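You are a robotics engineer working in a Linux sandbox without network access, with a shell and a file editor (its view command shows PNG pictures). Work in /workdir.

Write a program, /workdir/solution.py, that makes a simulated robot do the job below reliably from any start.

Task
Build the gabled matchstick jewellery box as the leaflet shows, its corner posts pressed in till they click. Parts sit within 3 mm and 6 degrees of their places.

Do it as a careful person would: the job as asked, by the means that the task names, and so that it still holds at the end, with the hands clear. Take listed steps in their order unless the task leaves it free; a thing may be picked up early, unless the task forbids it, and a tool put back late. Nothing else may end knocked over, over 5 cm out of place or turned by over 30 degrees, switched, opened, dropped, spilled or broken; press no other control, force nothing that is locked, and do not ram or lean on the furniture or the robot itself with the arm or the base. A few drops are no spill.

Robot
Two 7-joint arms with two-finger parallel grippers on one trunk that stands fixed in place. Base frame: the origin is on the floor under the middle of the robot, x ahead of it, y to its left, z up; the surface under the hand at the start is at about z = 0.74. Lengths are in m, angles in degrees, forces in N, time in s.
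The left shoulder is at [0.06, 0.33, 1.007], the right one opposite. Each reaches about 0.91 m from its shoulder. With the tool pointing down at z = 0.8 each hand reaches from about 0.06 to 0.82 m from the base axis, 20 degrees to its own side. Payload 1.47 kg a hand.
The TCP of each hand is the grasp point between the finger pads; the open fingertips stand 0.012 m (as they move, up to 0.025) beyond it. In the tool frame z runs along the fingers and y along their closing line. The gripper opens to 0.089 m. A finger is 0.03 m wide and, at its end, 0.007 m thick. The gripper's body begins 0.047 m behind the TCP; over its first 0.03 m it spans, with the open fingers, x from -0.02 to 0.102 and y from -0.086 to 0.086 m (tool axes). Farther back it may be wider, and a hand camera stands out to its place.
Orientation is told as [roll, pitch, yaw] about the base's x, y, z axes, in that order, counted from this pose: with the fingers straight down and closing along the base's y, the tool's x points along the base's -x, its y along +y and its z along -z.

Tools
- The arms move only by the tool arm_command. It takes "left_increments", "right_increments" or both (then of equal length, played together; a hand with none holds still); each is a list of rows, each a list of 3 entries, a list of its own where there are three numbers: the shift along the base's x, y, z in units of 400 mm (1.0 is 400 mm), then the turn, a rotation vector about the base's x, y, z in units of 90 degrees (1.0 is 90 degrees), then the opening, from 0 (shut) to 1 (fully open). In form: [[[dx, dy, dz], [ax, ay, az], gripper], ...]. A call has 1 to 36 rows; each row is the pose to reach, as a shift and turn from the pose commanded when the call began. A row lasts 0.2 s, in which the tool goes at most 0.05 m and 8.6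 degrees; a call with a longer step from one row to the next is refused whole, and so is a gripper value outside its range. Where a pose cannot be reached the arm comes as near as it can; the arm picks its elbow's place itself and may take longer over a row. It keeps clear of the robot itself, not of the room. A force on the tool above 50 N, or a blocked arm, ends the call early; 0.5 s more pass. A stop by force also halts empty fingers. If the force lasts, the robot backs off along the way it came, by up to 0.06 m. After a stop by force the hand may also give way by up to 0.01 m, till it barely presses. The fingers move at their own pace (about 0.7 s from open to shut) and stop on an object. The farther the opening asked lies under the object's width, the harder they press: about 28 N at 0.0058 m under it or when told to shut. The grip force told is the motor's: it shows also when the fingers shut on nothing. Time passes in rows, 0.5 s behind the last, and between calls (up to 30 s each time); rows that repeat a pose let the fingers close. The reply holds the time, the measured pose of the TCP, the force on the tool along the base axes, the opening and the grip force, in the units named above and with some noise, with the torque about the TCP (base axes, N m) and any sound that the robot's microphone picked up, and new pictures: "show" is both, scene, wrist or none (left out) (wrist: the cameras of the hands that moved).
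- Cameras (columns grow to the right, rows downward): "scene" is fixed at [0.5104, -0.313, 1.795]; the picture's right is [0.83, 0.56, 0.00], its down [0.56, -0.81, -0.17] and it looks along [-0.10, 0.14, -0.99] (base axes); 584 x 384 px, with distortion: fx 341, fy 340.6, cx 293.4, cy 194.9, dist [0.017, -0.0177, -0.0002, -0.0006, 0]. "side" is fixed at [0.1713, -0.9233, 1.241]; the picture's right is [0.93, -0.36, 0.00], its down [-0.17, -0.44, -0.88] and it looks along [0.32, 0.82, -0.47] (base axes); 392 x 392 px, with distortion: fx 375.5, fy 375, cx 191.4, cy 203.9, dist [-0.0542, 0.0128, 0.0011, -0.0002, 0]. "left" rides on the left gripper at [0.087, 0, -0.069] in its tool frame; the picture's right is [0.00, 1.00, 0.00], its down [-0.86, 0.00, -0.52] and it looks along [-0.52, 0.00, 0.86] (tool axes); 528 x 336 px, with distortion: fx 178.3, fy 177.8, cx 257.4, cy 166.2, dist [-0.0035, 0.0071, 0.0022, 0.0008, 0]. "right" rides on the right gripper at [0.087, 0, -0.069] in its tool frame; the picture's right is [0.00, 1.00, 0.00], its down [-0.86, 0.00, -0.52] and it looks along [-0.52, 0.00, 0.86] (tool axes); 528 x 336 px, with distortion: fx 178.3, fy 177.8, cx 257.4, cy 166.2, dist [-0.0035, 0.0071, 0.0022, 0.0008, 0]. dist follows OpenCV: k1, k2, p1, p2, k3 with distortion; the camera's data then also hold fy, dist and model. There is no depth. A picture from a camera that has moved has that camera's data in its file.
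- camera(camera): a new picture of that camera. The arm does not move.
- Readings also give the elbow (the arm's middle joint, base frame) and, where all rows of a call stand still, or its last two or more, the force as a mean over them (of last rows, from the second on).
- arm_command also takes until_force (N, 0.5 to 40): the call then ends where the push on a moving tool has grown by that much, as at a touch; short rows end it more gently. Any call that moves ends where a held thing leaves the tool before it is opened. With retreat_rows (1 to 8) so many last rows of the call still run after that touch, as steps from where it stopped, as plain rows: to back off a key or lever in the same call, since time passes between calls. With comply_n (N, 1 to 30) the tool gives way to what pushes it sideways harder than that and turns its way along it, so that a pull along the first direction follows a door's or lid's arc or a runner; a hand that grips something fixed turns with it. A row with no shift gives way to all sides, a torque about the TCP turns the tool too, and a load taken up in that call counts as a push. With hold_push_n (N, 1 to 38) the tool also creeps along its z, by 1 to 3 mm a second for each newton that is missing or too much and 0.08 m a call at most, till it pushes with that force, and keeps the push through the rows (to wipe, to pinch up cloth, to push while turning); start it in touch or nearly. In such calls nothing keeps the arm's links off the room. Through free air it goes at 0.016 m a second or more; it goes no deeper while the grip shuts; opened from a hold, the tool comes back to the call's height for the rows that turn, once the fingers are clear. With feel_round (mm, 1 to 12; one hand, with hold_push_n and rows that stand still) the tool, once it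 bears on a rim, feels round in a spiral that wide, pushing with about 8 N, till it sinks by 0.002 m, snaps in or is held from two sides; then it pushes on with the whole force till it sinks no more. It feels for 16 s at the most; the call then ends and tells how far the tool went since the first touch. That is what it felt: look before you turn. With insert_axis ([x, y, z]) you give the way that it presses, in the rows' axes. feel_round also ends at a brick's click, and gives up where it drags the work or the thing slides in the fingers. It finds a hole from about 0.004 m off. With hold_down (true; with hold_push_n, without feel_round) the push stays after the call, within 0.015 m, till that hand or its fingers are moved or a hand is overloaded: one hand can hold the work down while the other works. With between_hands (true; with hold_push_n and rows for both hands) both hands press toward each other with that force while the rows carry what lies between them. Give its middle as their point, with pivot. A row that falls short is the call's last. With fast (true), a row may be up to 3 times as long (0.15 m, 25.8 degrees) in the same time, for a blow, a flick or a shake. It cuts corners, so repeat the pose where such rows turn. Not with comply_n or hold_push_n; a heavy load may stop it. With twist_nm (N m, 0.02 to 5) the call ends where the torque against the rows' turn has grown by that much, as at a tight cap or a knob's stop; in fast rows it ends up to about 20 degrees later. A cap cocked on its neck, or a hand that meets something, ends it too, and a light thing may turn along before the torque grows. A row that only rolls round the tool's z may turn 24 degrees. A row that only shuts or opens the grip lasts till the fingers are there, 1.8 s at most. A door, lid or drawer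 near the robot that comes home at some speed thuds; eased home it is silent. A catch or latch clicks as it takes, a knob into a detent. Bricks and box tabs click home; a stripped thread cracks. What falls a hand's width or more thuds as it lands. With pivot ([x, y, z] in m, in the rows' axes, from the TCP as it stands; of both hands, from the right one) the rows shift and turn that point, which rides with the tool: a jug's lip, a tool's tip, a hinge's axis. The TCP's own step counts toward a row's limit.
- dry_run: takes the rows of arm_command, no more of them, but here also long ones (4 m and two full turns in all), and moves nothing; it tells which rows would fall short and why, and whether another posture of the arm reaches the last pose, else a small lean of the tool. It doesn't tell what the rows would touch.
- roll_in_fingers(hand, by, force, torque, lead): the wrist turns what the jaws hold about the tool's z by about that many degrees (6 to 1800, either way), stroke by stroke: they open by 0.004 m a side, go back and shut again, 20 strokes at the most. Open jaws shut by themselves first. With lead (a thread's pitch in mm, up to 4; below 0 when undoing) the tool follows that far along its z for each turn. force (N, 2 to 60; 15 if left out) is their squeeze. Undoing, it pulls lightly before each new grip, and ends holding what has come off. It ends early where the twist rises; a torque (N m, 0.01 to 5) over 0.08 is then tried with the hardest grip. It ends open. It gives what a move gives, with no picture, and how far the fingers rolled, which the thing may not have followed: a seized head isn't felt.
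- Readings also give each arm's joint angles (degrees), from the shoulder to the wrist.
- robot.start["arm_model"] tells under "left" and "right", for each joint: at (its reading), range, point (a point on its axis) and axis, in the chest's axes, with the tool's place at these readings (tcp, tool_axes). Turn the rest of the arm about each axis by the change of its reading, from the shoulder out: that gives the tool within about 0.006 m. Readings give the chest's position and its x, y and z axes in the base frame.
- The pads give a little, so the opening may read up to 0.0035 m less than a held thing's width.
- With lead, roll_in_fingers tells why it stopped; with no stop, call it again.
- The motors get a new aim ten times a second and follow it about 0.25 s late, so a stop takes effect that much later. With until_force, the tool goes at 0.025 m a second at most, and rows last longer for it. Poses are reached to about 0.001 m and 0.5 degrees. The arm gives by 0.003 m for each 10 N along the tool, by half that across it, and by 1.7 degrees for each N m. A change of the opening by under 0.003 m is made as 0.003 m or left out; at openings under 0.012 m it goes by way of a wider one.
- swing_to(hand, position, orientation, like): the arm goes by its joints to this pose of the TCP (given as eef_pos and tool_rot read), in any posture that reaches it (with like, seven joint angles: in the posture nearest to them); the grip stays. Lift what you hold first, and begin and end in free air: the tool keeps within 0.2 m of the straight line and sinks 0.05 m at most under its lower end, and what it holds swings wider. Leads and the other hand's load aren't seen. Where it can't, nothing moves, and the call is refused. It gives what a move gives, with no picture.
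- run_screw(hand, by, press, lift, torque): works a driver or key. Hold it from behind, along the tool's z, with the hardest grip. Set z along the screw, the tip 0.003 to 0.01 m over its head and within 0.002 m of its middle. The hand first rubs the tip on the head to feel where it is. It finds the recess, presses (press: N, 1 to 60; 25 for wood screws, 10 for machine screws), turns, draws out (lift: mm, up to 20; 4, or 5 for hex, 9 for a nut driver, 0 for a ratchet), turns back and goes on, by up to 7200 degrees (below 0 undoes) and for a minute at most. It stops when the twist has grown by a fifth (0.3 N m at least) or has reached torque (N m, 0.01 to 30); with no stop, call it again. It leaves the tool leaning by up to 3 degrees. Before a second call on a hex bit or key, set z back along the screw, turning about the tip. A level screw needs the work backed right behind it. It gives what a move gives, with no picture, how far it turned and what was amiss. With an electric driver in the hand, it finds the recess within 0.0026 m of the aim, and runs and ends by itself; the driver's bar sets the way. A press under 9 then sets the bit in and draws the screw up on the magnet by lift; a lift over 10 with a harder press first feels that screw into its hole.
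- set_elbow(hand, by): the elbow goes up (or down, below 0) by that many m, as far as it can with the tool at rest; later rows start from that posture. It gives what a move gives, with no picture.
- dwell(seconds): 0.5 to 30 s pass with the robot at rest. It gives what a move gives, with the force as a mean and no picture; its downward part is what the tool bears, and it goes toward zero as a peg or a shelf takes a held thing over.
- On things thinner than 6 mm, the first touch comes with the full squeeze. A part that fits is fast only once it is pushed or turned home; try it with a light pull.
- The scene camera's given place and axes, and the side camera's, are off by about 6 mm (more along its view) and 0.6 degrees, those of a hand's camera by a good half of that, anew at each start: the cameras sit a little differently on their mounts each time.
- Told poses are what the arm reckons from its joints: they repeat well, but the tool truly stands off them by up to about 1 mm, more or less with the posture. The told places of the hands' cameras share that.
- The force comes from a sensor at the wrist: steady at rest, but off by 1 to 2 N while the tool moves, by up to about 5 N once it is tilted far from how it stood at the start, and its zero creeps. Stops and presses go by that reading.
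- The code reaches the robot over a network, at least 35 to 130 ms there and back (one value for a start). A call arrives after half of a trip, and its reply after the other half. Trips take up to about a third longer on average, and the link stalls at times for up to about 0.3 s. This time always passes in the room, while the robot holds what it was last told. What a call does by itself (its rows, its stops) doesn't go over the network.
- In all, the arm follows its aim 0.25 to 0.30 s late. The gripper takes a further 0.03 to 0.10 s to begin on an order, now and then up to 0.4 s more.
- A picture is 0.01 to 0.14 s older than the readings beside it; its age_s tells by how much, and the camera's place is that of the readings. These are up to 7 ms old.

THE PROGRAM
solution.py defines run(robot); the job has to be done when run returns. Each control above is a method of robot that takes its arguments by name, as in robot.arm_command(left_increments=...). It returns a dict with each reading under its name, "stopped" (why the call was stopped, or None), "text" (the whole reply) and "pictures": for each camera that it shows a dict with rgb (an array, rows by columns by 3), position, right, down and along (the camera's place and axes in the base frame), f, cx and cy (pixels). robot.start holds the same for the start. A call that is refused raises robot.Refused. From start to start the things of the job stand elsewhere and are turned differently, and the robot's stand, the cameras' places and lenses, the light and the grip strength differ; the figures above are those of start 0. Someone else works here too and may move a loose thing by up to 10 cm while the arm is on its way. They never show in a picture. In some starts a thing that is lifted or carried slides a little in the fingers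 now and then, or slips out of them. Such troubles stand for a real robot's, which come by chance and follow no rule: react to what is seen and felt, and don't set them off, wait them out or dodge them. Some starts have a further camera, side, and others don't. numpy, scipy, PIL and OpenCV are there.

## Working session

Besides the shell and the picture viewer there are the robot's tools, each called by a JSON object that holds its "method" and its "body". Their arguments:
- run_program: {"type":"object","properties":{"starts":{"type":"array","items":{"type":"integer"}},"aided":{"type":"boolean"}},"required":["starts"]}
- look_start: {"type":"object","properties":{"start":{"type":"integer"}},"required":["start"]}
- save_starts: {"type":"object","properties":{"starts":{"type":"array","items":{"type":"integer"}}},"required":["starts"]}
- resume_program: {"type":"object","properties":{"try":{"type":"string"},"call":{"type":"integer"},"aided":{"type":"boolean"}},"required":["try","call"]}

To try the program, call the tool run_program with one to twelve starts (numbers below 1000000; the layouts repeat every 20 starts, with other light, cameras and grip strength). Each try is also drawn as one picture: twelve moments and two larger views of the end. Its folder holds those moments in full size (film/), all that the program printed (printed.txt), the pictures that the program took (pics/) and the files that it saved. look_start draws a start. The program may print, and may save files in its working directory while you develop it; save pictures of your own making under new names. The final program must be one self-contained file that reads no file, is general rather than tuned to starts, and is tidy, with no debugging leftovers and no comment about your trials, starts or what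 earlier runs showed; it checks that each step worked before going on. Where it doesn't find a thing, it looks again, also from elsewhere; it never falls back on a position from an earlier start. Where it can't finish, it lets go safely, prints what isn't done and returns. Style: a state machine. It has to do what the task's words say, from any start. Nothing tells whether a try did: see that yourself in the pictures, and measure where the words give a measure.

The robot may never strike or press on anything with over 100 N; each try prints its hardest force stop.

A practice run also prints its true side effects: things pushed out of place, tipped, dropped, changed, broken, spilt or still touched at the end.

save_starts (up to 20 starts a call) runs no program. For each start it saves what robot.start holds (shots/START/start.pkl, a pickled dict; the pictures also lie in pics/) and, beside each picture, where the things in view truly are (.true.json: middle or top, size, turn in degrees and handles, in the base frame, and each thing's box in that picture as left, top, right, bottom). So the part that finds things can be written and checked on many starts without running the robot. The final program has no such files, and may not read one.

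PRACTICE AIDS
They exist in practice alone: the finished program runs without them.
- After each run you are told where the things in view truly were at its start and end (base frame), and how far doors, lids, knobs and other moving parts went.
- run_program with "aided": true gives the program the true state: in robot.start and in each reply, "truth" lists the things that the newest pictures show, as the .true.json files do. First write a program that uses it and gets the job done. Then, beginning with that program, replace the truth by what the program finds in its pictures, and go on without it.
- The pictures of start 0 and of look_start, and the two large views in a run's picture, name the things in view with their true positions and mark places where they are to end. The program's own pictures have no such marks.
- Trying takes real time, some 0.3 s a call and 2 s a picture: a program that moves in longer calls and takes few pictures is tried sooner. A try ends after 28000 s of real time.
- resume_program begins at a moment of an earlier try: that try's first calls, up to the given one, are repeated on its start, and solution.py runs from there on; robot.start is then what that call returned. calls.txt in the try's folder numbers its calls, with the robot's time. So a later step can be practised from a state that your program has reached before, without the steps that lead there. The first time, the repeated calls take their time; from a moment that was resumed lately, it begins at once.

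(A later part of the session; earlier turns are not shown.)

```bash
cd /workdir && cat src/60_builder.py
```

```text
# --------------------------------------------------------------------------
# The state machine.
# --------------------------------------------------------------------------

SEARCH = 0.75 * np.array([(0, 0), (0, 0), (1, 0), (-1, 0), (0, 1), (0, -1), (0, 0), (1, 1), (-1, -1), (1, -1), (-1, 1),
                          (2, 0), (-2, 0), (0, 2), (0, -2)])
CHAMFERED = (POST, DISH, CUSHION)
MOST_HITCHES, MOST_SURVEYS, MOST_LOOKS = 24, 8, 14


class Job:
    """One part on its way to a seat or, with no seat, to a place where it is put down."""

    def __init__(self, part, plans, seat, carrier):
        self.part, self.plans = part, plans
        self.cost = sum(plan.cost for plan in plans)
        self.watchers, self.clicks = [], 0
        self.head_for(seat, carrier, plans[-1].put, part.kind.stroke if seat else 0)

    def head_for(self, seat, carrier, frame, stroke):
        self.seat, self.carrier, self.place, self.stroke = seat, carrier, inverse(carrier.pose) @ frame, stroke
        self.attempts = self.hitches = 0

    @property
    def plan(self):
        return self.plans[0]

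    @property
    def hand(self):
        return self.plan.hand

    @property
    def goal(self):
        return self.carrier.pose @ self.place

    @property
    def height(self):
        """How far the held part is above its place."""
        return (carry(self.hand.seen @ self.hand.in_hand, self.part.kind.middle) - carry(self.goal, self.part.kind.middle))[2]


class Builder:
    """Each state is a method that returns the next one."""

    def __init__(self, robot):
        self.world = World(robot)
        self.steps = [list(step) for step in LEAFLET]
        self.job = self.spot = self.stuck = None
        self.banned, self.hints = set(), []
        self.hitches = self.surveys = self.looks = 0
        self.board_lost = self.checked = False

    def run(self):
        state = self.survey
        while state:
            try:
                state = state()
            except (Hitch, self.world.robot.Refused) as hitch:
                print(f"Hitch: {hitch}.")
                self.hitches += 1
                self.board_lost |= isinstance(hitch, Lost)
                state = self.recover if self.hitches < MOST_HITCHES else self.give_up

    def survey(self):
        """Looks over the whole board, from other places each time."""
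        world = self.world
        self.surveys += 1
        if self.surveys > MOST_SURVEYS:
            return self.give_up
        world.find_board()
        views = world.tour((-30, 0, 30)[self.surveys % 3])
        self.board_lost = False
        world.take_stock(views, world.board.pose[:3, 3], np.array([225, 530]), range(min(self.surveys, 3)), self.likely())
        return self.survey if world.missing() and self.surveys < 2 else self.choose

    def inspect(self):
        """Looks closely round a spot for the parts that are missing, and whether those on the lid have moved."""
        world = self.world
        self.looks += 1
        if self.looks > MOST_LOOKS:
            return self.give_up
        views = world.close_ups(self.spot)
        for _ in range(2 if views else 0):
            world.take_stock(views, self.spot, np.array([135, 135]), (1, 2), self.likely())
            if not self.unseat(views):
                break
        return self.survey if world.missing() else self.choose

    def likely(self):
        """Where missing parts are looked for first: where they last were, and in the seats that are next."""
        seats = self.next_seats() if self.world.built else []
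        return self.hints + [Part(seat.kind, self.frame_of(seat)) for seat in seats]

    def next_seats(self):
        return next((step for step in self.steps if step), [])

    def unseat(self, views):
        """Takes the first step whose part on the lid has left its seat as undone, and all later ones."""
        world = self.world
        for part in world.built[1:]:
            if part.seat.carrier is BASE or np.linalg.norm((part.middle - self.spot)[:2]) > 135:
                continue
            before = part.pose
            share, count = world.refit(part, views, [before])
            if count > 15 and (share < 0.35 or not self.sits(part, part.seat, 3)):
                print(f"The {part.kind.name} has left its place.")
                undone = [other for other in world.built[1:] if other is part or other.seat.step > part.seat.step]
                for other in undone:
                    world.built.remove(other)
                    self.steps[other.seat.step].append(other.seat)
                self.hints = self.hints + undone
                return True
            part.pose = before
        return False

    def sits(self, part, seat, tolerance):
        distance, angle = astray(part, self.frame_of(seat))
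        return distance < tolerance and angle < 2 * tolerance

    def accept(self, part, seat):
        """Counts a part as built in."""
        if seat.carrier is BASE and part.kind is not LID:
            part.pose = self.frame_of(seat)
        else:
            part.pose = min(part.pose @ part.kind.likes, key=lambda frame: gap(frame, self.frame_of(seat))[1])
        part.seat = seat
        self.world.loose.remove(part)
        self.world.built.append(part)
        self.steps[seat.step].remove(seat)
        self.banned.clear()
        self.job, self.hints = None, []
        return self.choose

    def choose(self):
        """Picks the next part, its seat, the hand and the grip."""
        world, seats = self.world, self.next_seats()
        if not seats:
            return self.finish if self.checked else self.check
        parts = [part for part in world.loose if any(part.kind is seat.kind for seat in seats)]
        if not parts or not world.built:
            return self.survey
        for part, seat in itertools.product(parts, seats):
            if part.vague:
                return self.doubt(part)
            if part.kind is seat.kind and part.kind is not POST and self.sits(part, seat, 2.8):
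                return self.accept(part, seat)
        seats = sorted(seats, key=lambda seat: (seat.kind is CUSHION, -self.frame_of(seat)[0, 3]))
        seats = [seat for seat in seats if any(part.kind is seat.kind for part in parts)]
        in_the_way = [part for part in parts if not part.flat or gap(part.pose, world.built[0].pose)[0] < 130]
        in_the_way.sort(key=lambda part: -part.middle[2])
        pairs = itertools.product(in_the_way[:1], seats) if in_the_way else itertools.product(parts, seats[:1])
        pairs = [(part, seat) for part, seat in pairs if part.kind is seat.kind]
        self.job = self.job_for(pairs, direct) or self.detour(pairs)
        if self.job is None:
            self.stuck = pairs[0][0]
            return self.shove
        self.job.part.pose = self.job.plan.pick
        self.checked = False
        return self.approach

    def doubt(self, part):
        """Forgets where a part lies, so that it is looked for anew."""
        self.world.loose.remove(part)
        self.spot, self.job = part.middle, None
        self.hints = self.hints[-2:] + [part]
        return self.inspect

    def shove(self):
        """Pushes a part that cannot be gripped where it lies to where there is more room round it."""
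        world, part = self.world, self.stuck
        self.banned.clear()
        ways = shoves(world.hands, part, world.relief(part, ()), world.board)
        for hand, start, end, joints, shift in itertools.islice(ways, 8):
            world.make_way(hand)
            hand.set_opening(0)
            if world.hover(hand, raised(start, 25), joints):
                TRACE("shove", hand.name, part.kind.name, part.middle, shift, start[:3, 2])
                world.look([hand])
                start, end = inverse(hand.shift) @ start, inverse(hand.shift) @ end
                if hand.glide(raised(start, 20), start, stride=4.5, rest=1, until_force=5):
                    hand.glide(end, stride=4.5, until_force=6)
                    part.pose = pose(unit(shift) * max(np.linalg.norm(shift) - gap(hand.tool, end)[0], 0)) @ part.pose
                    hand.glide(pose(-4 * unit(shift)) @ hand.aim, stride=2)
                world.lift_clear(hand)
                break
        return self.doubt(part)

    def carrier_of(self, seat):
        return next(part for part in self.world.built if part.kind is seat.carrier)

    def frame_of(self, seat):
        return self.carrier_of(seat).pose @ seat.place

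    def berths(self, part, seat, spaces):
        relief = self.world.relief(part, spaces)
        return (Berth(part.kind, part.pose, relief, 35, upward(part.kind, part.pose)),
                Berth(part.kind, self.frame_of(seat), relief, part.kind.stroke + 20))

    def job_for(self, pairs, planner):
        """The cheapest job that brings one of these parts to its seat, well away from the leaflet if it can."""
        for spaces in ((LEAFLET_SPACE,), ()):
            options = [(part, planner(self.world.hands, *self.berths(part, seat, spaces), self.banned), seat)
                       for part, seat in pairs]
            jobs = [Job(part, plans, seat, self.carrier_of(seat)) for part, plans, seat in options if plans]
            if jobs:
                return min(jobs, key=lambda job: job.cost)
        return None

    def detour(self, pairs):
        """A job for a part that lies awkwardly: to be put down on the way, to change hands, or both."""
        return self.stopover(*pairs[0], direct) or self.job_for(pairs[:1], relay) or self.stopover(*pairs[0], relay)

    def stopover(self, part, seat, planner):
        hands = self.world.hands
        source, target = self.berths(part, seat, ())
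        for frame in free_places(part.kind, source.around):
            stop = Berth(part.kind, frame, source.around, 35)
            plans = direct(hands, source, stop, self.banned)
            if plans and planner(hands, stop, target, ()):
                return Job(part, plans, None, self.world.board)
        return None

    def approach(self):
        """Brings the open fingers over the part and checks that it is still there."""
        world, part, plan, hand = self.world, self.job.part, self.job.plan, self.job.hand
        world.make_way(hand)
        hand.set_opening(plan.pick_opening)
        if not world.hover(hand, pose(upward(part.kind, part.pose) * 25) @ part.pose @ plan.grip, plan.pick_joints):
            self.banned.add(plan.key)
            return self.choose
        views = world.look([hand])[0]
        before, racks = part.pose, world.rack_of(part)
        spread = FLAT / 6 if racks else FLAT / 2 if part.flat else FREE / 4
        share = confirm(views, [part] + racks, world.scene, spread, (5, 3, 2))
        colours = gain(views, part, world.scene)
        TRACE("pick", views, part, share, before, colours)
        if share + 0.5 * colours > 0.65 and astray(part, before)[0] < 5:
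            return self.grasp
        part.pose = before
        return self.grasp if self.looks > 1 and colours > -0.1 else self.doubt(part)

    def grasp(self):
        """Goes down round the part, closes and lifts it."""
        world, job, part, plan, hand = self.world, self.job, self.job.part, self.job.plan, self.job.hand
        tool = inverse(hand.shift) @ part.pose @ plan.grip
        above = pose(upward(part.kind, part.pose) * 25) @ tool
        self.banned.add(plan.key)
        if not hand.glide(raised(above, max(hand.aim[2, 3] - above[2, 3] - 3, 0)), above, tool, stride=4.5, rest=1,
                          until_force=7):
            raise Hitch(f"the fingers met something beside the {part.kind.name}")
        hand.hold(part, plan, part.flat and plan.width < BROAD)
        self.banned.remove(plan.key)
        world.loose.remove(part)
        plan.pick, job.clicks = part.pose, hand.clicks
        hand.glide(pose(upward(part.kind, part.pose) * 16) @ hand.aim, stride=4, until_force=20)
        return self.hand_over if len(job.plans) > 1 else self.carry

    def hand_over(self):
        """Holds the part out for the other hand, which takes it on."""
        world, job, (first, second) = self.world, self.job, self.job.plans
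        giver, taker, part = first.hand, second.hand, job.part
        if not world.travel(giver, first.put @ first.grip, first.put_joints, world.relief()):
            raise Hitch(f"there is no way to hold the {part.kind.name} out")
        giver.shift = taker.shift = np.eye(4)
        part.pose = giver.tool @ giver.in_hand @ inverse(first.put) @ second.pick
        tool = part.pose @ second.grip
        ready = tool @ placed(z=-RELAY_BACK)
        taker.set_opening(second.pick_opening)
        if not world.travel(taker, ready, taker.chain.solve(ready, second.pick_joints)[0][0], world.relief()):
            raise Hitch(f"the other hand cannot get to the {part.kind.name}")
        giver.settle()
        taker.glide(tool @ placed(z=-45), stride=20)
        try:
            if not taker.glide(tool, stride=4.5, rest=1, until_force=5):
                raise Hitch(f"the other hand met the {part.kind.name}")
            taker.hold(part, second, False)
        except Hitch:
            taker.glide(ready, stride=15)
            raise
        job.plans = [second]
        job.clicks = taker.clicks
        giver.let_go(first.put_opening)
        giver.glide(giver.aim @ placed(z=-RELAY_BACK), stride=15)
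        return self.carry

    def carry(self):
        """Takes the part to above its place and brings the other camera there."""
        world, job, hand = self.world, self.job, self.job.hand
        over = raised(job.goal, job.stroke + 10) @ inverse(hand.in_hand)
        if gap(world.cleared(hand, over), hand.tool)[0] > 25:
            world.make_way(hand)
            if not world.hover(hand, over, job.plan.put_joints):
                raise Hitch(f"there is no way over for the {job.part.kind.name}")
        job.watchers = [hand] + [world.other(hand)] * world.watch(hand, job.goal, job.attempts > 0)
        return self.align

    def align(self):
        """Brings the part just over the mouth of its place, a little to one side if it did not go in before."""
        world, job, hand, kind = self.world, self.job, self.job.hand, self.job.part.kind
        for look in range(4):
            world.measure_load(hand, job.watchers, job.carrier, look == 0 and job.attempts % 5 == 1)
            offset = turn(EZ * np.degrees(np.arctan2(*job.carrier.pose[1::-1, 0]))) @ np.r_[SEARCH[job.attempts], 0]
            mouth = pose(offset) @ raised(job.goal, job.stroke + 2.5)
            miss = np.abs(job.part.corners - carry(mouth, kind.corners)).max(0)
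            if miss[:2].max() > 0.35 or miss[2] > 1.5:
                tool = hand.tool_for(mouth)
                if hand.aim[2, 3] > tool[2, 3] + 6:
                    hand.glide(raised(tool, hand.aim[2, 3] - tool[2, 3]))
                    hand.glide(raised(tool, 6), stride=4.5, until_force=6)
                hand.poise(tool)
            if miss.max() < 2.5:
                break
        return self.insert

    def sink(self):
        """Lowers the part, feeling its way at the mouth and near the bottom; True if it rests in its place."""
        job, hand = self.job, self.job.hand
        steps = itertools.chain((4, 2, 3), itertools.repeat(3))
        while job.height > -4:
            before = job.height
            if 12 < before < job.stroke - 5:
                free = hand.lower(before - 4, 4, until_force=8, comply_n=3, rest=1)
            else:
                free = hand.lower(next(steps), 1, rest=1, until_force=8)
            TRACE("insert", hand, job.height)
            if not free or hand.touching or job.height > before - 0.2:
                break
        return job.height < min(max(job.stroke / 2, 2), 15) + 12 * (job.seat is None)

    def insert(self):
        """Lowers the part into its place; if it sticks, eases it in or lifts it for another attempt."""
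        job, hand = self.job, self.job.hand
        hand.tare()
        home = self.sink()
        if job.part.kind in CHAMFERED or job.height < job.stroke - 8:
            for options in (dict(comply_n=3), dict(feel_round=2.5))[:1 + (job.part.kind in CHAMFERED)]:
                if not home:
                    before = job.height
                    hand.bear_down(10, 8, **options)
                    hand.ease()
                    TRACE("insert", hand, job.height)
                    home = job.height < before - 2.5 and self.sink()
        if home:
            return self.release
        hand.withdraw(job.stroke + 4 - job.height + max(hand.force[2], 0) / 2)
        job.attempts += 1
        if job.attempts == len(SEARCH):
            job.hitches = 3
            raise Hitch(f"the {job.part.kind.name} did not go in")
        return self.carry if job.attempts % 6 == 0 else self.align

    def release(self):
        """Lets go and lifts the hand clear."""
        world, job, hand = self.world, self.job, self.job.hand
        hand.ease()
        world.loose.append(job.part)
        hand.let_go(job.plan.put_opening)
        world.lift_clear(hand)
        if job.seat is None:
            return self.doubt(job.part)
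        return self.press if job.part.kind is POST and hand.clicks == job.clicks else self.verify

    def press(self):
        """Presses on the top of the post with the shut fingertips till it clicks."""
        job, hand = self.job, self.job.hand
        tips = gripper(0).tips @ hand.seen[:3, :3].T
        lowest = tips[tips[:, 2] < tips[:, 2].min() + 2.5].mean(0)
        tool = inverse(hand.shift) @ pose(carry(job.goal, EZ * POST.high[2]) - lowest, hand.seen[:3, :3])
        hand.glide(raised(tool, max(hand.aim[2, 3] - tool[2, 3], 15)), opening=0, rest=2)
        hand.tare()
        if not hand.glide(raised(tool, 5), stride=3, rest=1, until_force=5):
            raise Hitch("the post is not in its socket")
        for _ in range(16):
            hand.lower(6 if hand.force[2] < 25 else 3, 1.5, comply_n=3)
            TRACE("press", hand.force, hand.tool[2, 3] - tool[2, 3])
            if hand.clicks > job.clicks or hand.force[2] > 40 or hand.tool[2, 3] < tool[2, 3] - 4:
                break
        self.world.lift_clear(hand)
        if hand.clicks == job.clicks:
            raise Hitch("the post did not click")
        return self.verify

    def verify(self):
        """Checks that the part sits in its seat."""
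        world, job, part = self.world, self.job, self.job.part
        views = world.look(job.watchers)[0]
        share, _ = world.refit(part, views, [job.goal, part.pose, raised(job.goal, 4), raised(job.goal, job.stroke)])
        TRACE("verify", views, part, share, job.goal, 0)
        if part.kind is not POST and (share < 0.3 or not self.sits(part, job.seat, 2.4)):
            raise Hitch(f"the {part.kind.name} does not sit in its place")
        self.looks = 0
        return self.accept(part, job.seat)

    def check(self):
        """Looks the finished box over."""
        self.spot, self.checked = self.carrier_of(LEAFLET[-1][0]).middle, True
        return self.inspect

    def recover(self):
        """After a hitch: goes on with a part that is still held, or puts it back; else looks for it."""
        world, job = self.world, self.job
        for hand in world.hands:
            hand.settle()
            hand.tare()
        if job is None:
            return self.survey
        hand, part = job.hand, job.part
        if hand.holding:
            job.hitches += 1
            if job.hitches > 2 and job.seat is None:
                return self.abandon
            if job.hitches > 2 or len(job.plans) > 1:
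                self.banned.add(job.plan.key)
                job.plan.put_joints, job.plan.put_opening, job.plans = job.plan.pick_joints, job.plan.pick_opening, [job.plan]
                job.head_for(None, world.board, job.plan.pick, 12)
            world.lift_clear(hand)
            return self.carry
        if hand.load:
            hand.let_go(job.plan.pick_opening)
            world.loose.append(part)
        world.lift_clear(hand)
        if self.board_lost:
            return self.survey
        return self.doubt(part) if part in world.loose else self.choose

    def abandon(self):
        """Sets a held part down on whatever lies beneath it."""
        world, hand, part = self.world, self.job.hand, self.job.part
        hand.lower(hand.tool[2, 3] - TABLE_HEIGHT, 4.5, until_force=4)
        world.loose.append(part)
        hand.let_go(self.job.plan.pick_opening)
        world.lift_clear(hand)
        return self.doubt(part)

    def give_up(self):
        """Lets go safely and tells what is not done."""
        try:
            if self.job and self.job.hand.holding:
                self.abandon()
            self.finish()
        except (Hitch, self.world.robot.Refused) as hitch:
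            print(f"Hitch: {hitch}.")
        print("Not done:", ", ".join(seat.kind.name for step in self.steps for seat in step) or "the last check")

    def finish(self):
        """Takes the hands clear."""
        for hand in self.world.hands:
            self.world.make_way(hand)


def run(robot):
    Builder(robot).run()
```

```bash
cd /workdir && cat src/50_world.py
```

```text
# --------------------------------------------------------------------------
# What the robot knows of its table, and how it looks and moves about there.
# --------------------------------------------------------------------------

VIEW_SPREAD = np.array([1, 1, 1, 0.15, 0.15, 0.15])
KIT = ((LID, 1), (BASE, 1), (ROOF, 2), (LONG_WALL, 2), (END_WALL, 2), (GABLE, 2), (POST, 4), (CUSHION, 1),
       (DISH, 2), (RIDGE, 1), (FINIAL, 2))


def green_patch(views):
    """The pose of the board from the green of its mat, or None if that is not all in view."""
    cell = 4
    grid = np.moveaxis(np.mgrid[100:1100:cell, -800:800:cell, BOARD_HEIGHT:BOARD_HEIGHT + 1], 0, -1)[:, :, 0]
    green = np.zeros(grid.shape[:2], bool)
    for view in views:
        places, depth = view.project(grid)
        r, g, b = np.moveaxis(view.colours(places), -1, 0)
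        green |= (depth > 0) & view.inside(places) & (g > 1.25 * r + 4) & (g > 1.05 * b)
    green = ndimage.binary_opening(green)
    labels, count = ndimage.label(ndimage.maximum_filter(green, 50))
    if not count:
        return None
    largest = green & (labels == np.bincount(labels[green]).argmax())
    centre, size, yaw = cv2.minAreaRect(grid[largest][:, :2].astype(np.float32))
    if np.abs(np.sort(size) - (320, 820)).max() > 35:
        return None
    return placed(*centre, BOARD_HEIGHT, (yaw + 90 * (size[0] > size[1]) + 90) % 180 - 90)


class World:
    def __init__(self, robot):
        self.robot = robot
        self.hands = [Hand(robot, "left"), Hand(robot, "right")]
        self.board = self.table = None
        self.racks, self.built, self.loose = [], [], []

    @property
    def scene(self):
        return [self.table, self.board] + self.racks + self.built + self.loose if self.board else []

    def other(self, hand):
        return self.hands[hand is self.hands[0]]

    def relief(self, without=None, spaces=(LEAFLET_SPACE,)):
        bodies = [body for body in self.scene[1:] if body is not without]
        return Relief(bodies + [Body(space, self.board.pose) for space in spaces if self.board])

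    def airspace(self):
        """The relief to look about over: higher while a part is missing, which may lie on top of anything."""
        return self.relief().heaped(65 if self.missing() else 0)

    def picture(self, camera):
        mounts = {hand.name: hand.mount for hand in self.hands}
        view = View(self.robot.camera(camera=camera)["pictures"][camera], mounts.get(camera, np.eye(4)))
        view.hands = [Body(gripper(hand.width).from_camera if hand.name == camera else gripper(hand.width), hand.tool)
                      for hand in self.hands]
        return view

    def travel(self, hand, goal, joints, relief):
        """Lifts the hand, swings it over and lowers it to the goal; False if there is no such way."""
        other = self.other(hand)
        if other.load:
            relief = Relief([Body(other.load.kind, other.seen @ other.in_hand)], relief)
        stops = route(hand, other, relief, goal, joints)
        if stops is None:
            return False
        if gap(stops[0][0], hand.tool)[0] > 3:
            hand.glide(stops[0][0])
        try:
            for stop in stops[1:]:
                hand.swing(*stop)
        except self.robot.Refused:
            return False
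        if gap(goal, hand.aim)[0] > 1:
            hand.glide(goal)
        return True

    def cleared(self, hand, tool):
        """The tool pose, raised till the hand and its load are above the things beside them."""
        return raised(tool, max(15 - self.relief(spaces=()).under(tool[None], hand.outline(), 12)[0], 0))

    def hover(self, hand, tool, joints):
        """Goes to the tool pose, or as far above it as is clear, in a posture near these joints."""
        tool = self.cleared(hand, tool)
        return self.travel(hand, tool, hand.chain.solve(tool, joints)[0][0], self.relief())

    def lift_clear(self, hand):
        """Raises the hand till it and its load are above the things beside them."""
        sunk = -self.relief(spaces=()).under(hand.tool[None], hand.outline(), 12)[0]
        hand.withdraw(np.clip(sunk + 12, 15, 130) + max(hand.force[2], 0) / 1.5)

    def take_up(self, hand, tools, relief, beside=None):
        """Goes to the first of these tool poses that is free and within reach."""
        other = self.other(hand)
        obstacle = other.chain.balls(other.joints if beside is None else beside, other.width)
        tools = tools[relief.under(tools, hand.outline(), 12) > 14]
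        for batch in np.split(tools, range(40, len(tools), 40))[:8] if len(tools) else ():
            joints, good = hand.chain.solve(batch)
            good &= (hand.chain.room(joints) > 6) & (relief.under_arm(hand.chain, joints) > 0)
            good &= apart(hand.chain.balls(joints, hand.width), obstacle) > 5
            if any(self.travel(hand, batch[k], joints[k], relief) for k in np.flatnonzero(good)[:3]):
                return True
        return False

    def park(self, hand):
        spots = np.array([pose((x, hand.side * 540, 1070), pointing(180 + hand.side * 35)) for x in (300, 360)])
        if gap(hand.tool, spots[0])[0] > 70 and not self.take_up(hand, spots, self.airspace()):
            raise Hitch(f"the {hand.name} hand found no way aside")

    def make_way(self, hand):
        """Parks the other hand, and this one first if it stands in the way."""
        try:
            self.park(self.other(hand))
        except Hitch:
            self.park(hand)
            self.park(self.other(hand))

    def look_down(self, hand, spot, yaw, height, relief):
        """A view from straight above a spot, or from as near to that as the arm gets."""
        inward = unit((hand.chain.shoulder - spot) * (1, 1, 0))
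        options = sorted(itertools.product((0, 40, 80, 130, 200), (0, 40, 80, 130), (0, 25, -25, 50, -50, 90, -90)),
                         key=lambda o: o[0] + o[1] + abs(o[2]))
        tools = []
        for back, rise, swerve in options:
            axes = pointing(yaw + swerve, 24)
            tools.append(pose(spot + inward * back + EZ * (height + rise) - axes @ hand.camera[:3, 3], axes))
        if not self.take_up(hand, np.array(tools), relief):
            return None
        hand.set_opening(0)
        hand.settle()
        return self.picture(hand.name)

    def find_board(self):
        for hand in self.hands:
            self.park(hand)
        views = [self.picture("scene")]
        frame = green_patch(views)
        for hand in self.hands:
            if frame is None:
                views.append(self.look_down(hand, np.array([500, hand.side * 200, BOARD_HEIGHT]), 180, 450, self.airspace()))
                self.park(hand)
                frame = green_patch([view for view in views if view])
        if frame is None:
            raise Hitch("the board was not found")
        if self.board is None:
            self.board, self.table = Body(PLAIN_BOARD, frame), Body(TABLE_TOP, frame)
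        elif np.any(np.array(gap(frame, self.board.pose)) > (20, 3)):
            move = frame @ inverse(self.board.pose)
            for body in self.scene:
                body.pose = move @ body.pose

    def tour(self, shift):
        """Views of the whole board, with each hand's camera fitted to them."""
        relief = Relief([Body(UNSEEN_SPACE, self.board.pose)], self.airspace())
        views = {}
        for hand in self.hands:
            self.make_way(hand)
            stations = ((-170, 400, -20), (50, 400, 30), (80, 230, -30), (60, 70, -70), (-140, 70, -20), (-150, 240, 40))
            taken = [self.look_down(hand, carry(self.board.pose, (x + shift, hand.side * (y - shift), 0)),
                                    180 + hand.side * yaw, 240, relief) for x, y, yaw in stations]
            views[hand] = [view for view in taken if view]
        return self.calibrate(views)

    def close_ups(self, spot):
        """Views of a spot from three sides."""
        relief = self.airspace()
        spot = spot - EZ * max(self.relief().headroom(spot, 12) - 15, 0)
        for hand in sorted(self.hands, key=lambda h: np.linalg.norm(spot - h.chain.shoulder)):
            self.make_way(hand)
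            toward = spot - hand.chain.shoulder
            yaw = np.degrees(np.arctan2(toward[1], toward[0]))
            taken = [self.look_down(hand, spot + turn(EZ * yaw) @ (x, y, 0), 180 + yaw, 160, relief)
                     for x, y in ((0, 70), (-80, 0), (0, -70))]
            views = [view for view in taken if view]
            if len(views) > 1:
                self.locate(views)
                return views
        return []

    def calibrate(self, views):
        """Fits the place of the board, and that of each camera on its hand, to the outline and grid of the mat."""
        every = sum(views.values(), [])
        mounts = [Unknown(taken, (3, 3, 3, 0.4, 0.4, 0.4)) for taken in views.values()]
        stand = Unknown(self.scene, (10, 10, 0.3, 0.02, 0.02, 1), self.board.pose)
        for self.board.shape, reaches in ((PLAIN_BOARD, (20, 12, 6)), (BOARD, (4, 3, 2))):
            fit(every, [self.board], self.scene, mounts + [stand], reaches)
        for hand, mount in zip(views, mounts):
            hand.mount = hand.mount @ twist(mount.step)
        for view in every:
            fit([view], [self.board], self.scene, [Unknown([view], VIEW_SPREAD / 2)], (2, 2))
        return every

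    def locate(self, views, held=(), movable=()):
        """Fits the views to the board and the box; returns the unknowns and the matches."""
        unknowns = [Unknown([view], VIEW_SPREAD) for view in views] + list(movable)
        matches = fit(views, [self.board] + self.built, self.scene + list(held), unknowns, (4, 2.5, 1.5))
        share, count = support(matches, self.board)
        if count > 40 and share < 0.35:
            raise Lost("the board is not where it was")
        return unknowns, matches

    def look(self, hands, movable=()):
        """Views from these hands where they stand, with the unknowns and matches that place them."""
        reply = self.robot.dwell(seconds=0.5)
        for hand in self.hands:
            hand.read(reply)
            hand.check_load()
            if hand.load:
                hand.load.pose = hand.seen @ hand.in_hand
        views = [self.picture(hand.name) for hand in hands]
        unknowns, matches = self.locate(views, [hand.load for hand in self.hands if hand.load], movable)
        self.note(hands, views)
        return views, unknowns, matches

    @staticmethod
    def note(hands, views):
        for hand, view in zip(hands, views):
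            hand.shift = view.pose @ inverse(view.told @ hand.mount)

    def follow_load(self, hand, views, wide):
        """Tries out whether the load has slid or, unless it is held firmly, turned in the fingers."""
        part, pads = hand.load, pose(EZ * (gripper(hand.width).tip - 10))
        down = unit(-hand.tool[2, :3] * (1, 0, 1))
        firm = hand.firm and not wide
        drops = (-3, 0, 3, 6, 9, 12)
        guesses = [(drop, 0, 0) for drop in drops] + [(0, 4, 0), (0, -4, 0), (0, 0, 4), (0, 0, -4)] * (not firm)
        if wide:
            guesses = itertools.product(drops, (-4, 0, 4), range(-16, 17, 4))
        spread = np.hypot(FIRM, np.r_[1.5 * down, 0, 0, 0]) if firm else SLID
        trials = []
        for drop, aside, spin in guesses:
            slide = pads @ pose(down * drop + np.cross(EY, down) * aside, turn(EY * spin)) @ inverse(pads)
            part.pose = hand.seen @ slide @ hand.gripped
            matches = fit(views, [part], self.scene + [part], [Unknown([part], spread, hand.seen)], (3, 1.5))
            in_hand = inverse(hand.seen) @ part.pose
            shifts = carry(in_hand, part.kind.corners) - carry(hand.gripped, part.kind.corners)
            moved = abs(shifts.mean(0) @ down) > 3 if firm else np.abs(shifts).max() > 1.8
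            if firm:
                in_hand = pose(down * (shifts.mean(0) @ down)) @ hand.gripped
            trials.append((evidence(matches, part) - 12 * moved, support(matches, part)[0], moved, in_hand))
        _, share, moved, in_hand = max(trials, key=lambda trial: trial[0])
        if share < 0.38 and not wide:
            self.follow_load(hand, views, True)
        elif moved and share > (0.62 if hand.firm else 0.45):
            TRACE("slid", step_of(in_hand @ inverse(hand.gripped)), share, wide, max([t[:2] for t in trials if not t[2]], default=(0, 0)), max(t[0] for t in trials))
            hand.gripped, hand.in_hand, hand.firm = in_hand, in_hand, firm

    def measure_load(self, hand, watchers, carrier, wide):
        """Finds how the load lies in the fingers, and how the box and the load's carrier stand beneath it."""
        part = hand.load
        movable = [Unknown(self.built, (0.4, 0.4, 0.02, 0.02, 0.02, 0.15), self.built[0].pose)]
        if carrier in self.built[1:]:
            movable.append(Unknown([carrier], (0.3, 0.3, 0.1, 0.1, 0.1, 0.2)))
        views, unknowns, settled = self.look(watchers, movable)
        self.follow_load(hand, views, wide)
        part.pose = hand.seen @ hand.gripped
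        slide = Unknown([part], FIRM if hand.firm else SLID, hand.seen)
        slide.advance(step_of(hand.in_hand @ inverse(hand.gripped)))
        matches = fit(views, [part], self.scene + [part], unknowns + [slide], (3, 2, 1.5), settled)
        self.note(watchers, views)
        hand.in_hand = inverse(hand.seen) @ part.pose
        TRACE("measure", views, part, matches + settled, slide)

    def refit(self, part, views, guesses):
        """Fits a part from each of these poses and keeps the best; returns the share and number of its edge samples."""
        trials = []
        for part.pose in guesses:
            matches = fit(views, [part], self.scene, [Unknown([part], FREE / 3, pose(part.middle))], (4, 2.5, 1.5))
            trials.append((evidence(matches, part) + 12 * (not trials), support(matches, part)[0],
                           sum(len(match["edge"]) for match in matches), part.pose))
        _, share, count, part.pose = max(trials, key=lambda trial: trial[0])
        return share, count

    def watch(self, worker, goal, anew):
        """Brings the other hand's camera to where it sees the load go down to the goal; if anew, to another place."""
        observer, load = self.other(worker), worker.load
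        points = carry(raised(goal, load.kind.stroke + 3), load.kind.core[:60])
        points = points[np.argsort(points[:, 2])[:30]]
        spot = points.mean(0)
        tool = worker.tool_for(raised(goal, load.kind.stroke + 3))
        relief = self.relief()
        options = []
        for azimuth, elevation, distance in itertools.product(range(0, 360, 20), (15, 28, 40, 52), (175, 210, 260)):
            back = turn(EZ * azimuth) @ turn(EY * -elevation) @ EX
            eye = spot + back * distance
            sights = points + (eye - points) * np.linspace(0.03, 0.8, 40)[:, None, None]
            hidden = (relief.headroom(sights, 1) < 0) | gripper(worker.width).holds(carry(inverse(tool), sights))
            merit = (1.1 - hidden.any(0).mean()) * (0.25 + abs(back @ tool[:3, 1])) / distance
            if anew and np.linalg.norm(eye - carry(observer.tool, observer.camera[:3, 3])) < 90:
                merit /= 3
            for roll in (0, 45, -45):
                right = unit(np.cross(EZ, back))
                axes = np.column_stack([right, np.cross(right, back), -back]) @ turn(EZ * roll) @ turn(EX * -8)
                options.append((merit * (1 - abs(roll) / 400), pose(eye, axes) @ inverse(observer.camera)))
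        tools = np.array([tool for _, tool in sorted(options, key=lambda option: -option[0])])
        tools = tools[np.linalg.norm(tools[:, :3, 3] - 250 * tools[:, :3, 2] - observer.chain.shoulder, axis=1) < 720]
        postures = worker.chain.solve(np.array([worker.tool, worker.tool_for(goal), raised(worker.tool, 40)]),
                                      worker.joints)[0]
        observer.set_opening(0)
        around = Relief([Body(load.kind, frame) for frame in (goal, worker.seen @ worker.in_hand)], relief)
        return self.take_up(observer, tools, around, postures)

    def take_stock(self, views, centre, reach, efforts, hints):
        """Within reach of the centre, checks the loose parts and looks for all that are missing."""
        for part in [part for part in self.loose if np.all(np.abs(part.middle - centre)[:2] < reach)]:
            before = part.pose
            share = confirm(views, [part], self.scene, FLAT / 3 if part.flat else FREE / 3, (2, 2))
            if share < 0.55:
                part.pose = before
                if share + gain(views, part, self.scene) < 0.75:
                    self.loose.remove(part)
                    hints = hints + [part]
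        if not self.missing():
            return
        hints = [hint for hint in hints if np.all(np.abs(hint.middle - centre)[:2] < reach)]
        levels = self.relief(spaces=()).levels(centre, reach) if max(efforts) else [TABLE_HEIGHT, BOARD_HEIGHT]
        top = max([max(levels) + 100] + [hint.corners[:, 2].max() + 30 for hint in hints])
        volume = Volume(views, np.r_[centre[:2] - reach, TABLE_HEIGHT - 3], np.r_[centre[:2] + reach, top])
        for body in self.scene[2:]:
            volume.claim(body)
        for effort in efforts:
            for kind, count in self.missing():
                proposed = proposals(kind, count, volume, levels, effort, hints)
                for part, *rack in find(kind, count, proposed, views, self.scene, self.relief(spaces=())):
                    (self.built if kind is BASE else self.loose).append(part)
                    part.vague = np.max(reach) > 200 and (kind is FINIAL or not part.flat)
                    self.racks += [r for r in rack if all(gap(r.pose, known.pose)[0] > 15 for known in self.racks)]
                    for body in [part] + rack:
                        volume.claim(body)

    def rack_of(self, part):
        """The rack that the part stands in, in a list."""
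        return [rack for rack in self.racks if rack.shape is part.kind.rack and part.flat
                and gap(rack.pose, part.pose)[0] < 3]

    def missing(self):
        known = self.built + self.loose + [hand.load for hand in self.hands if hand.load]
        counts = [(kind, count - sum(part.kind is kind for part in known)) for kind, count in KIT]
        return [(kind, count) for kind, count in counts if count > 0]
```

```bash
cd /workdir && cat src/00_head.py src/40_arm.py src/45_space.py
```

```text
import functools
import itertools

import cv2
import numpy as np
from scipy import ndimage
from scipy.spatial import ConvexHull
from scipy.spatial.transform import Rotation




# --------------------------------------------------------------------------
# The arms.
# --------------------------------------------------------------------------

DOWNWARD = np.diag([-1.0, 1.0, -1.0])
FULL_OPENING = 89.0
ARM_RADII = np.r_[[90] * 6, 80, 75, 75, 65, 55, [50] * 4]
FIRM, SLID = np.array([0.6, 0.8, 0.7, 0.3, 0.4, 0.4]), np.array([1.5, 0.8, 1.5, 0.3, 1.5, 0.4])


class Hitch(Exception):
    """A step did not go as planned."""


class Lost(Hitch):
    """The board is not where it was thought to be."""


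def pointing(yaw, lean=0.0):
    """Tool axes: straight down, leant about the closing line, then turned about the vertical."""
    return turn(EZ * yaw) @ turn(EY * lean) @ DOWNWARD


class Gripper(Shape):
    """The gripper at one opening, in the tool's frame."""

    def __init__(self, width):
        half = width / 2
        self.tip = tip = np.sqrt(55 ** 2 - (half - 9) ** 2) - 30
        link = np.array([(4, -40), (13, -22), (48, -66), (48, -80), (4, -62)]) + (half, tip)
        fingers = mirrored([box(16, (half, half + 7), (tip - 8, tip), HAND),
                            box(16, (half, half + 13), (tip - 40, tip - 8), HAND)], 1)
        palm = [[(x, y, z), (-x, y, z), (-x, -y, z), (x, -y, z)] for x, y, z in ((20, 50, -47), (38, 55, -85))]
        bulk = mirrored([prism(link, 0, (-12, 12), HAND)], 1)
        bulk += [Solid(*palm, HAND), box(38, 55, (-150, -85), HAND), box((-58, -35), 15, (-122, -80), HAND)]
        camera = prism([(37, -130), (37, -114), (80, -62), (108, -76), (100, -100)], 1, (-14, 14), HAND)
        super().__init__(fingers + bulk + [camera])
        self.from_camera = Shape(fingers + bulk)
        self.tips = np.array([(x, side * y, tip - rise) for x in (-16, -8, 0, 8, 16) for side in (1, -1)
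                              for y, rise in ((half, 0), (half + 7, 0), (half + 13, 8))])
        self.fingers = np.vstack([s.skin(5) for s in fingers])
        self.bulk = np.vstack([s.skin(12) for s in bulk + [camera]])


@functools.cache
def gripper_at(width):
    return Gripper(width)


def gripper(width):
    return gripper_at(round(float(np.clip(width, 0, FULL_OPENING))))


class Chain:
    """Kinematics of one arm, for many postures at once."""

    def __init__(self, start, name):
        model = start["arm_model"][name]
        chest = pose(np.array(start["chest position"]) * 1000, np.array(start["chest axes"]).T)
        self.at = np.array(model["at"])
        self.limits = np.array(model["range"])
        self.points = carry(chest, np.array(model["point"]) * 1000)
        self.axes = unit(np.array(model["axis"]) @ chest[:3, :3].T)
        self.tool = chest @ pose(np.array(model["tcp"]) * 1000,
                                 Rotation.from_matrix(np.array(model["tool_axes"]).T).as_matrix())
        self.shoulder = self.points[0]

    def forward(self, joints):
        """Tool poses, and points and axes of the joints."""
        joints = np.atleast_2d(joints)
        turns = Rotation.from_rotvec(((joints - self.at)[..., None] * self.axes).reshape(-1, 3), degrees=True)
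        links = np.tile(np.eye(4), (len(joints), 7, 1, 1))
        links[..., :3, :3] = turns.as_matrix().reshape(-1, 7, 3, 3)
        links[..., :3, 3] = self.points - np.einsum("njab,jb->nja", links[..., :3, :3], self.points)
        for j in range(1, 7):
            links[:, j] = links[:, j - 1] @ links[:, j]
        points = np.einsum("njab,jb->nja", links[..., :3, :3], self.points) + links[..., :3, 3]
        return links[:, 6] @ self.tool, points, np.einsum("njab,jb->nja", links[..., :3, :3], self.axes)

    def solve(self, tools, seeds=None, rounds=30):
        """Joints near the seeds (else with the elbow up) for these tool poses, and whether they reach them."""
        tools = np.reshape(tools, (-1, 4, 4))
        if seeds is None:
            toward = tools[:, :3, 3] - 250 * tools[:, :3, 2] - self.shoulder
            joints = np.tile([0.0, 25.0, 0.0, 100.0, 0.0, 55.0, 0.0], (len(tools), 1))
            joints[:, 0] = np.degrees(np.arctan2(toward[:, 1], toward[:, 0])) * self.axes[0, 2]
            now, _, axes = self.forward(joints)
            side = np.cross(now[:, :3, 1], tools[:, :3, 1])
            joints[:, 6] = np.degrees(np.arctan2(np.sum(side * axes[:, 6], 1),
                                                 np.sum(now[:, :3, 1] * tools[:, :3, 1], 1)))
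            freedom = np.array([1, 1, 0.05, 1, 1, 1, 1])
        else:
            joints = np.array(np.broadcast_to(seeds, (len(tools), 7)), float)
            freedom = np.ones(7)
        for _ in range(rounds):
            now, points, axes = self.forward(joints)
            missing = Rotation.from_matrix(tools[:, :3, :3] @ now[:, :3, :3].transpose(0, 2, 1)).as_rotvec()
            error = np.c_[tools[:, :3, 3] - now[:, :3, 3], 300 * missing]
            size = np.linalg.norm(error, axis=1)
            if size.max() < 0.05:
                break
            slopes = np.concatenate([np.cross(axes, now[:, None, :3, 3] - points), 300 * axes], 2) * freedom[:, None]
            damped = slopes.transpose(0, 2, 1) @ slopes + 60 * np.eye(6)
            change = (slopes @ np.linalg.solve(damped, error[..., None]))[..., 0] * freedom
            joints += np.degrees(change * np.minimum(1, 0.35 / (np.abs(change).max(1, keepdims=True) + 1e-9)))
        if seeds is None:
            joints[:, 6] = (joints[:, 6] + 180) % 360 - 180
        return joints, size < 0.5

    def room(self, joints):
        """Degrees left before the nearest joint limit or the stretched elbow."""
        joints = np.atleast_2d(joints)
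        to_limits = np.minimum(joints - self.limits[:, 0], self.limits[:, 1] - joints).min(1)
        return np.minimum(to_limits, joints[:, 3] - 23)

    def balls(self, joints, width=None):
        """Centres and radii of balls that enclose the arm and, if its opening is given, the gripper."""
        tools, points, _ = self.forward(joints)
        solids = [] if width is None else gripper(width).solids
        links = [np.linspace(points[:, a], points[:, b], 4, axis=1) for a, b in ((1, 3), (3, 5), (5, 6))]
        riding = np.array([EZ * -190, EZ * -235, EZ * -275] + [solid.middle for solid in solids])
        return np.concatenate(links + [carry_all(tools, riding)], 1), np.r_[ARM_RADII, [s.radius for s in solids]]


class Hand:
    """One arm with its gripper and camera.

    tool:    the pose that the robot reports; aim is the one it was last told
    mount:   how the camera truly sits, from its told place
    shift:   takes reported poses to where the camera last saw them to be
    in_hand: the pose of the load in the tool's frame; it is expected near `gripped`, closely so if `firm`
    """

    def __init__(self, robot, name):
        self.robot, self.name = robot, name
        self.chain = Chain(robot.start, name)
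        self.mount, self.shift = np.eye(4), np.eye(4)
        self.clicks = 0
        self.read(robot.start)
        self.aim = self.tool.copy()
        self.opening = self.width
        self.camera = inverse(self.tool) @ View(robot.start["pictures"][name]).told
        self.side = np.sign(self.chain.shoulder[1])
        self.load = self.in_hand = self.gripped = self.firm = self.load_width = None
        self.tare()

    def read(self, reply):
        def reading(key):
            return np.array(reply[f"{self.name}_{key}"], float)

        axes = Rotation.from_euler("xyz", reading("tool_rot"), degrees=True).as_matrix() @ DOWNWARD
        self.tool = pose(reading("eef_pos") * 1000, axes)
        self.joints = reading("joint angles")
        self.wrench = np.r_[reading("contact_force"), reading("moment")]
        self.width = float(reading("width")) * 1000
        self.clicks += "snap" in reply["text"] or "click" in reply["text"]
        self.reply = reply

    def tare(self):
        self.zero = self.wrench

    @property
    def force(self):
        return (self.wrench - self.zero)[:3]

    @property
    def touching(self):
        return self.force[2] > 1.2 or np.linalg.norm((self.wrench - self.zero)[3:]) > 0.12

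    @property
    def seen(self):
        return self.shift @ self.tool

    def tool_for(self, frame):
        """The pose to tell the robot for the load to be at this one."""
        return inverse(self.shift) @ frame @ inverse(self.in_hand)

    def outline(self):
        """Points on the gripper and on what it holds, in the tool's frame."""
        points = [gripper(self.width).fingers[::4], gripper(self.width).bulk]
        if self.load:
            points.append(carry(self.in_hand, self.load.shape.skin))
        return np.vstack(points)

    def glide(self, *goals, opening=None, stride=40.0, rest=0, **options):
        """Moves the tool straight through the goals; False if one of the options stopped it."""
        if opening is not None:
            self.opening = float(np.clip(opening, 0, FULL_OPENING))
        path, here = [], self.aim
        for goal in goals or [self.aim]:
            shift, spin = goal[:3, 3] - here[:3, 3], turn_of(goal[:3, :3] @ here[:3, :3].T)
            count = max(int(np.ceil(max(np.linalg.norm(shift) / stride, np.linalg.norm(spin) / 8.0))), 1)
            path += [pose(here[:3, 3] + shift * s, turn(spin * s) @ here[:3, :3])
                     for s in np.arange(1, count + 1) / count]
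            here = goal
        path += path[-1:] * rest
        while path:
            spins = np.array([turn_of(p[:3, :3] @ self.aim[:3, :3].T) for p in path[:36]])
            wide = np.flatnonzero(np.linalg.norm(spins, axis=1) > 160)
            count = wide[0] if len(wide) else len(spins)
            rows = [[((p[:3, 3] - self.aim[:3, 3]) / 400).tolist(), (spin / 90).tolist(), self.opening / FULL_OPENING]
                    for p, spin in zip(path[:count], spins)]
            self.read(self.robot.arm_command(**{self.name + "_increments": rows}, **options))
            self.aim, path = path[count - 1], path[count:]
            if self.reply["stopped"] or "out of reach" in self.reply["text"]:
                self.aim = self.tool.copy()
                self.check_load()
                if not (options and self.reply["stopped"]):
                    raise Hitch(f"the {self.name} hand did not get where it was sent")
                return False
        self.check_load()
        return True

    @property
    def holding(self):
        return self.load is not None and abs(self.width - self.load_width) < 2.5

    def check_load(self):
        if self.load and (not self.holding or "left the tool" in self.reply["text"]):
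            raise Hitch(f"the {self.load.kind.name} has left the fingers")

    def hold(self, part, plan, firm):
        """Shuts the fingers on the part; they centre it and square it between them."""
        self.glide(opening=0, rest=2)
        if abs(self.width - plan.width) > 2.5:
            self.set_opening(plan.pick_opening)
            raise Hitch(f"the fingers did not close on the {part.kind.name}")
        slide = step_of(inverse(self.seen) @ part.pose @ plan.grip) * (1, 0, 1, 0, 1, 0)
        self.gripped = self.in_hand = twist(slide) @ inverse(plan.grip)
        self.load, self.load_width, self.firm = part, self.width, firm

    def let_go(self, opening):
        self.load.pose = self.seen @ self.in_hand
        self.load = None
        self.glide(opening=max(opening, 14), rest=1)

    def swing(self, goal, joints):
        """Goes to the goal by the joints."""
        angles = Rotation.from_matrix(goal[:3, :3] @ DOWNWARD).as_euler("xyz", degrees=True)
        self.read(self.robot.swing_to(hand=self.name, position=(goal[:3, 3] / 1000).tolist(),
                                      orientation=angles.tolist(), like=joints.tolist()))
        self.aim = self.tool.copy() if self.reply["stopped"] else goal
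        self.check_load()
        if self.reply["stopped"]:
            raise Hitch(f"the {self.name} hand was stopped on its way")

    def settle(self):
        self.read(self.robot.dwell(seconds=0.5))

    def set_opening(self, opening):
        if abs(opening - self.opening) > 1:
            self.glide(opening=opening, rest=1)

    def poise(self, goal):
        """Brings the tool exactly to the goal; only a move of some length, from above, lands that well."""
        corners = carry(self.in_hand, self.load.shape.corners)
        heights = carry(goal, corners)[:, 2]
        lowest = corners[heights < heights.min() + 3]
        for _ in range(4):
            self.glide(raised(goal, 3), goal, rest=1)
            miss = np.abs(carry(self.tool, lowest) - carry(goal, lowest))[:, :2].max()
            if miss < 0.35:
                return
            self.aim = self.aim @ twist(step_of(inverse(self.aim) @ self.tool) * (0.5 if miss < 0.8 else 1))

    def lower(self, depth, stride, **options):
        """Goes straight down, or up, in rows of this length."""
        return self.glide(raised(self.aim, -depth), stride=stride, **options)

    def bear_down(self, force, rows, **options):
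        """Pushes down with a steady force."""
        self.glide(rest=rows - 1, hold_push_n=force, insert_axis=[0, 0, -1], **options)
        self.aim = self.tool.copy()

    def ease(self):
        """Rises till the tool hardly pushes."""
        for _ in range(5):
            if self.force[2] < 2.5:
                return
            self.lower(-self.force[2] / 2.2, 4, rest=1)

    def withdraw(self, height):
        """Rises into free air."""
        self.lower(-height, 8, rest=1)
        self.aim = self.tool.copy()


# --------------------------------------------------------------------------
# Free space.
# --------------------------------------------------------------------------

class Relief:
    """Heights of the things on the table, on a grid of 1 mm."""

    ORIGIN, SIZE = np.array([100, -750]), np.array([1000, 1500])

    def __init__(self, bodies, ground=None):
        self.heights = ground.heights.copy() if ground else np.full(self.SIZE, TABLE_HEIGHT, np.float32)
        self.widened = {}
        for body in bodies:
            for solid in body.shape.solids:
                corners = carry(body.pose, solid.corners)[:, :2] - self.ORIGIN
                first, last = np.clip([corners.min(0), corners.max(0) + 2], 0, self.SIZE).astype(int)
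                patch = self.heights[first[0]:last[0], first[1]:last[1]]
                xs, ys = [self.ORIGIN[k] + np.arange(first[k], last[k]) for k in (0, 1)]
                patch[:] = np.maximum(patch, solid.tops(body.pose, xs, ys))

    def heaped(self, rise, least=TABLE_HEIGHT):
        """This relief raised, and filled up to a level."""
        result = Relief([], self)
        np.maximum(self.heights + rise, least, out=result.heights)
        return result

    def levels(self, centre, reach):
        """The heights round a spot that offer the most room to lie on."""
        first, last = np.clip([centre[:2] - reach - self.ORIGIN, centre[:2] + reach - self.ORIGIN], 0, self.SIZE).astype(int)
        heights = self.heights[first[0]:last[0], first[1]:last[1]].ravel()
        levels = [TABLE_HEIGHT, BOARD_HEIGHT]
        for _ in range(4):
            heights = heights[np.abs(heights[:, None] - levels).min(1) > 3.5]
            if len(heights) > 800:
                levels.append(float(np.bincount(np.round(heights).astype(int)).argmax()))
        return levels

    def cells(self, points):
        index = np.clip((points[..., :2] - self.ORIGIN + 0.5).astype(np.int32), 0, self.SIZE - 1)
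        return index[..., 0], index[..., 1]

    @staticmethod
    def room(free):
        """For each cell, how far it is to one that is not free."""
        return cv2.distanceTransform(free.astype(np.uint8), cv2.DIST_L2, 5)

    def headroom(self, points, margin):
        """How far each point is above everything that lies within the margin beside it."""
        if margin not in self.widened:
            form = cv2.MORPH_ELLIPSE if margin < 10 else cv2.MORPH_RECT
            self.widened[margin] = cv2.dilate(self.heights, cv2.getStructuringElement(form, (2 * margin + 1,) * 2))
        return points[..., 2] - self.widened[margin][self.cells(points)]

    def under(self, frames, points, margin):
        """The least headroom of a set of points, at each of many poses."""
        chunks = np.array_split(frames, 1 + len(frames) * len(points) // 300000)
        return np.concatenate([self.headroom(carry_all(chunk, points), margin).min(1) for chunk in chunks])

    def under_arm(self, chain, joints):
        centres, radii = chain.balls(joints)
        return (self.headroom(centres, 45) - radii).min(1)


def apart(one, other):
    """The least gap between an arm's balls, in each of its postures, and the other arm's in all of theirs."""
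    centres = other[0].reshape(-1, 3)
    distances = np.linalg.norm(one[0][:, :, None] - centres, axis=-1)
    return (distances - one[1][:, None] - np.tile(other[1], len(other[0]))).min((1, 2))


def route(hand, other, relief, goal, joints):
    """Poses and postures, over the things and clear of the other arm, between which the arm can swing."""
    chain, outline = hand.chain, hand.outline()
    relief = relief.heaped(0, BOARD_HEIGHT + 30)
    obstacle = other.chain.balls(other.joints, other.width)
    ends, seeds = np.array([hand.tool, goal]), np.array([hand.joints, joints])
    needed = np.maximum(14 - relief.under(ends, outline, 12), 0)
    lifts = sorted(itertools.product((0, 25, 50, 80, 120, 170), repeat=3), key=lambda h: h[0] + h[1] + 1.5 * h[2])
    lifts = np.array(lifts) + np.r_[needed, 0]
    tops = [np.array([raised(end, h) for h in lifts[:, k]]) for k, end in enumerate(ends)]
    (first, leaves), (last, arrives) = [chain.solve(top, seed) for top, seed in zip(tops, seeds)]
    halfway = np.array([raised(tool, h) for tool, h in zip(chain.forward((first + last) / 2)[0], lifts[:, 2])])
    middle, passes = chain.solve(halfway, (first + last) / 2)
    for k in np.flatnonzero(leaves & arrives & passes):
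        stops = [first[k], middle[k], last[k]]
        path = np.vstack([np.linspace(a, b, int(np.abs(b - a).max() / 1.5) + 2) for a, b in zip(stops, stops[1:])])
        whole = np.vstack([np.linspace(seeds[0], first[k], 4)[1:], path[::3], np.linspace(last[k], seeds[1], 4)])
        if (chain.room(np.array(stops)).min() > 0 and relief.under(chain.forward(path)[0], outline, 12).min() > 10
                and relief.under_arm(chain, path).min() > 0
                and apart(chain.balls(whole, hand.width), obstacle).min() > 0):
            direct = lifts[k, 2] == 0 and np.abs(last[k] - first[k]).max() < 70
            return [(tops[0][k], first[k])] + [(halfway[k], middle[k])] * (not direct) + [(tops[1][k], last[k])]
    return None
```

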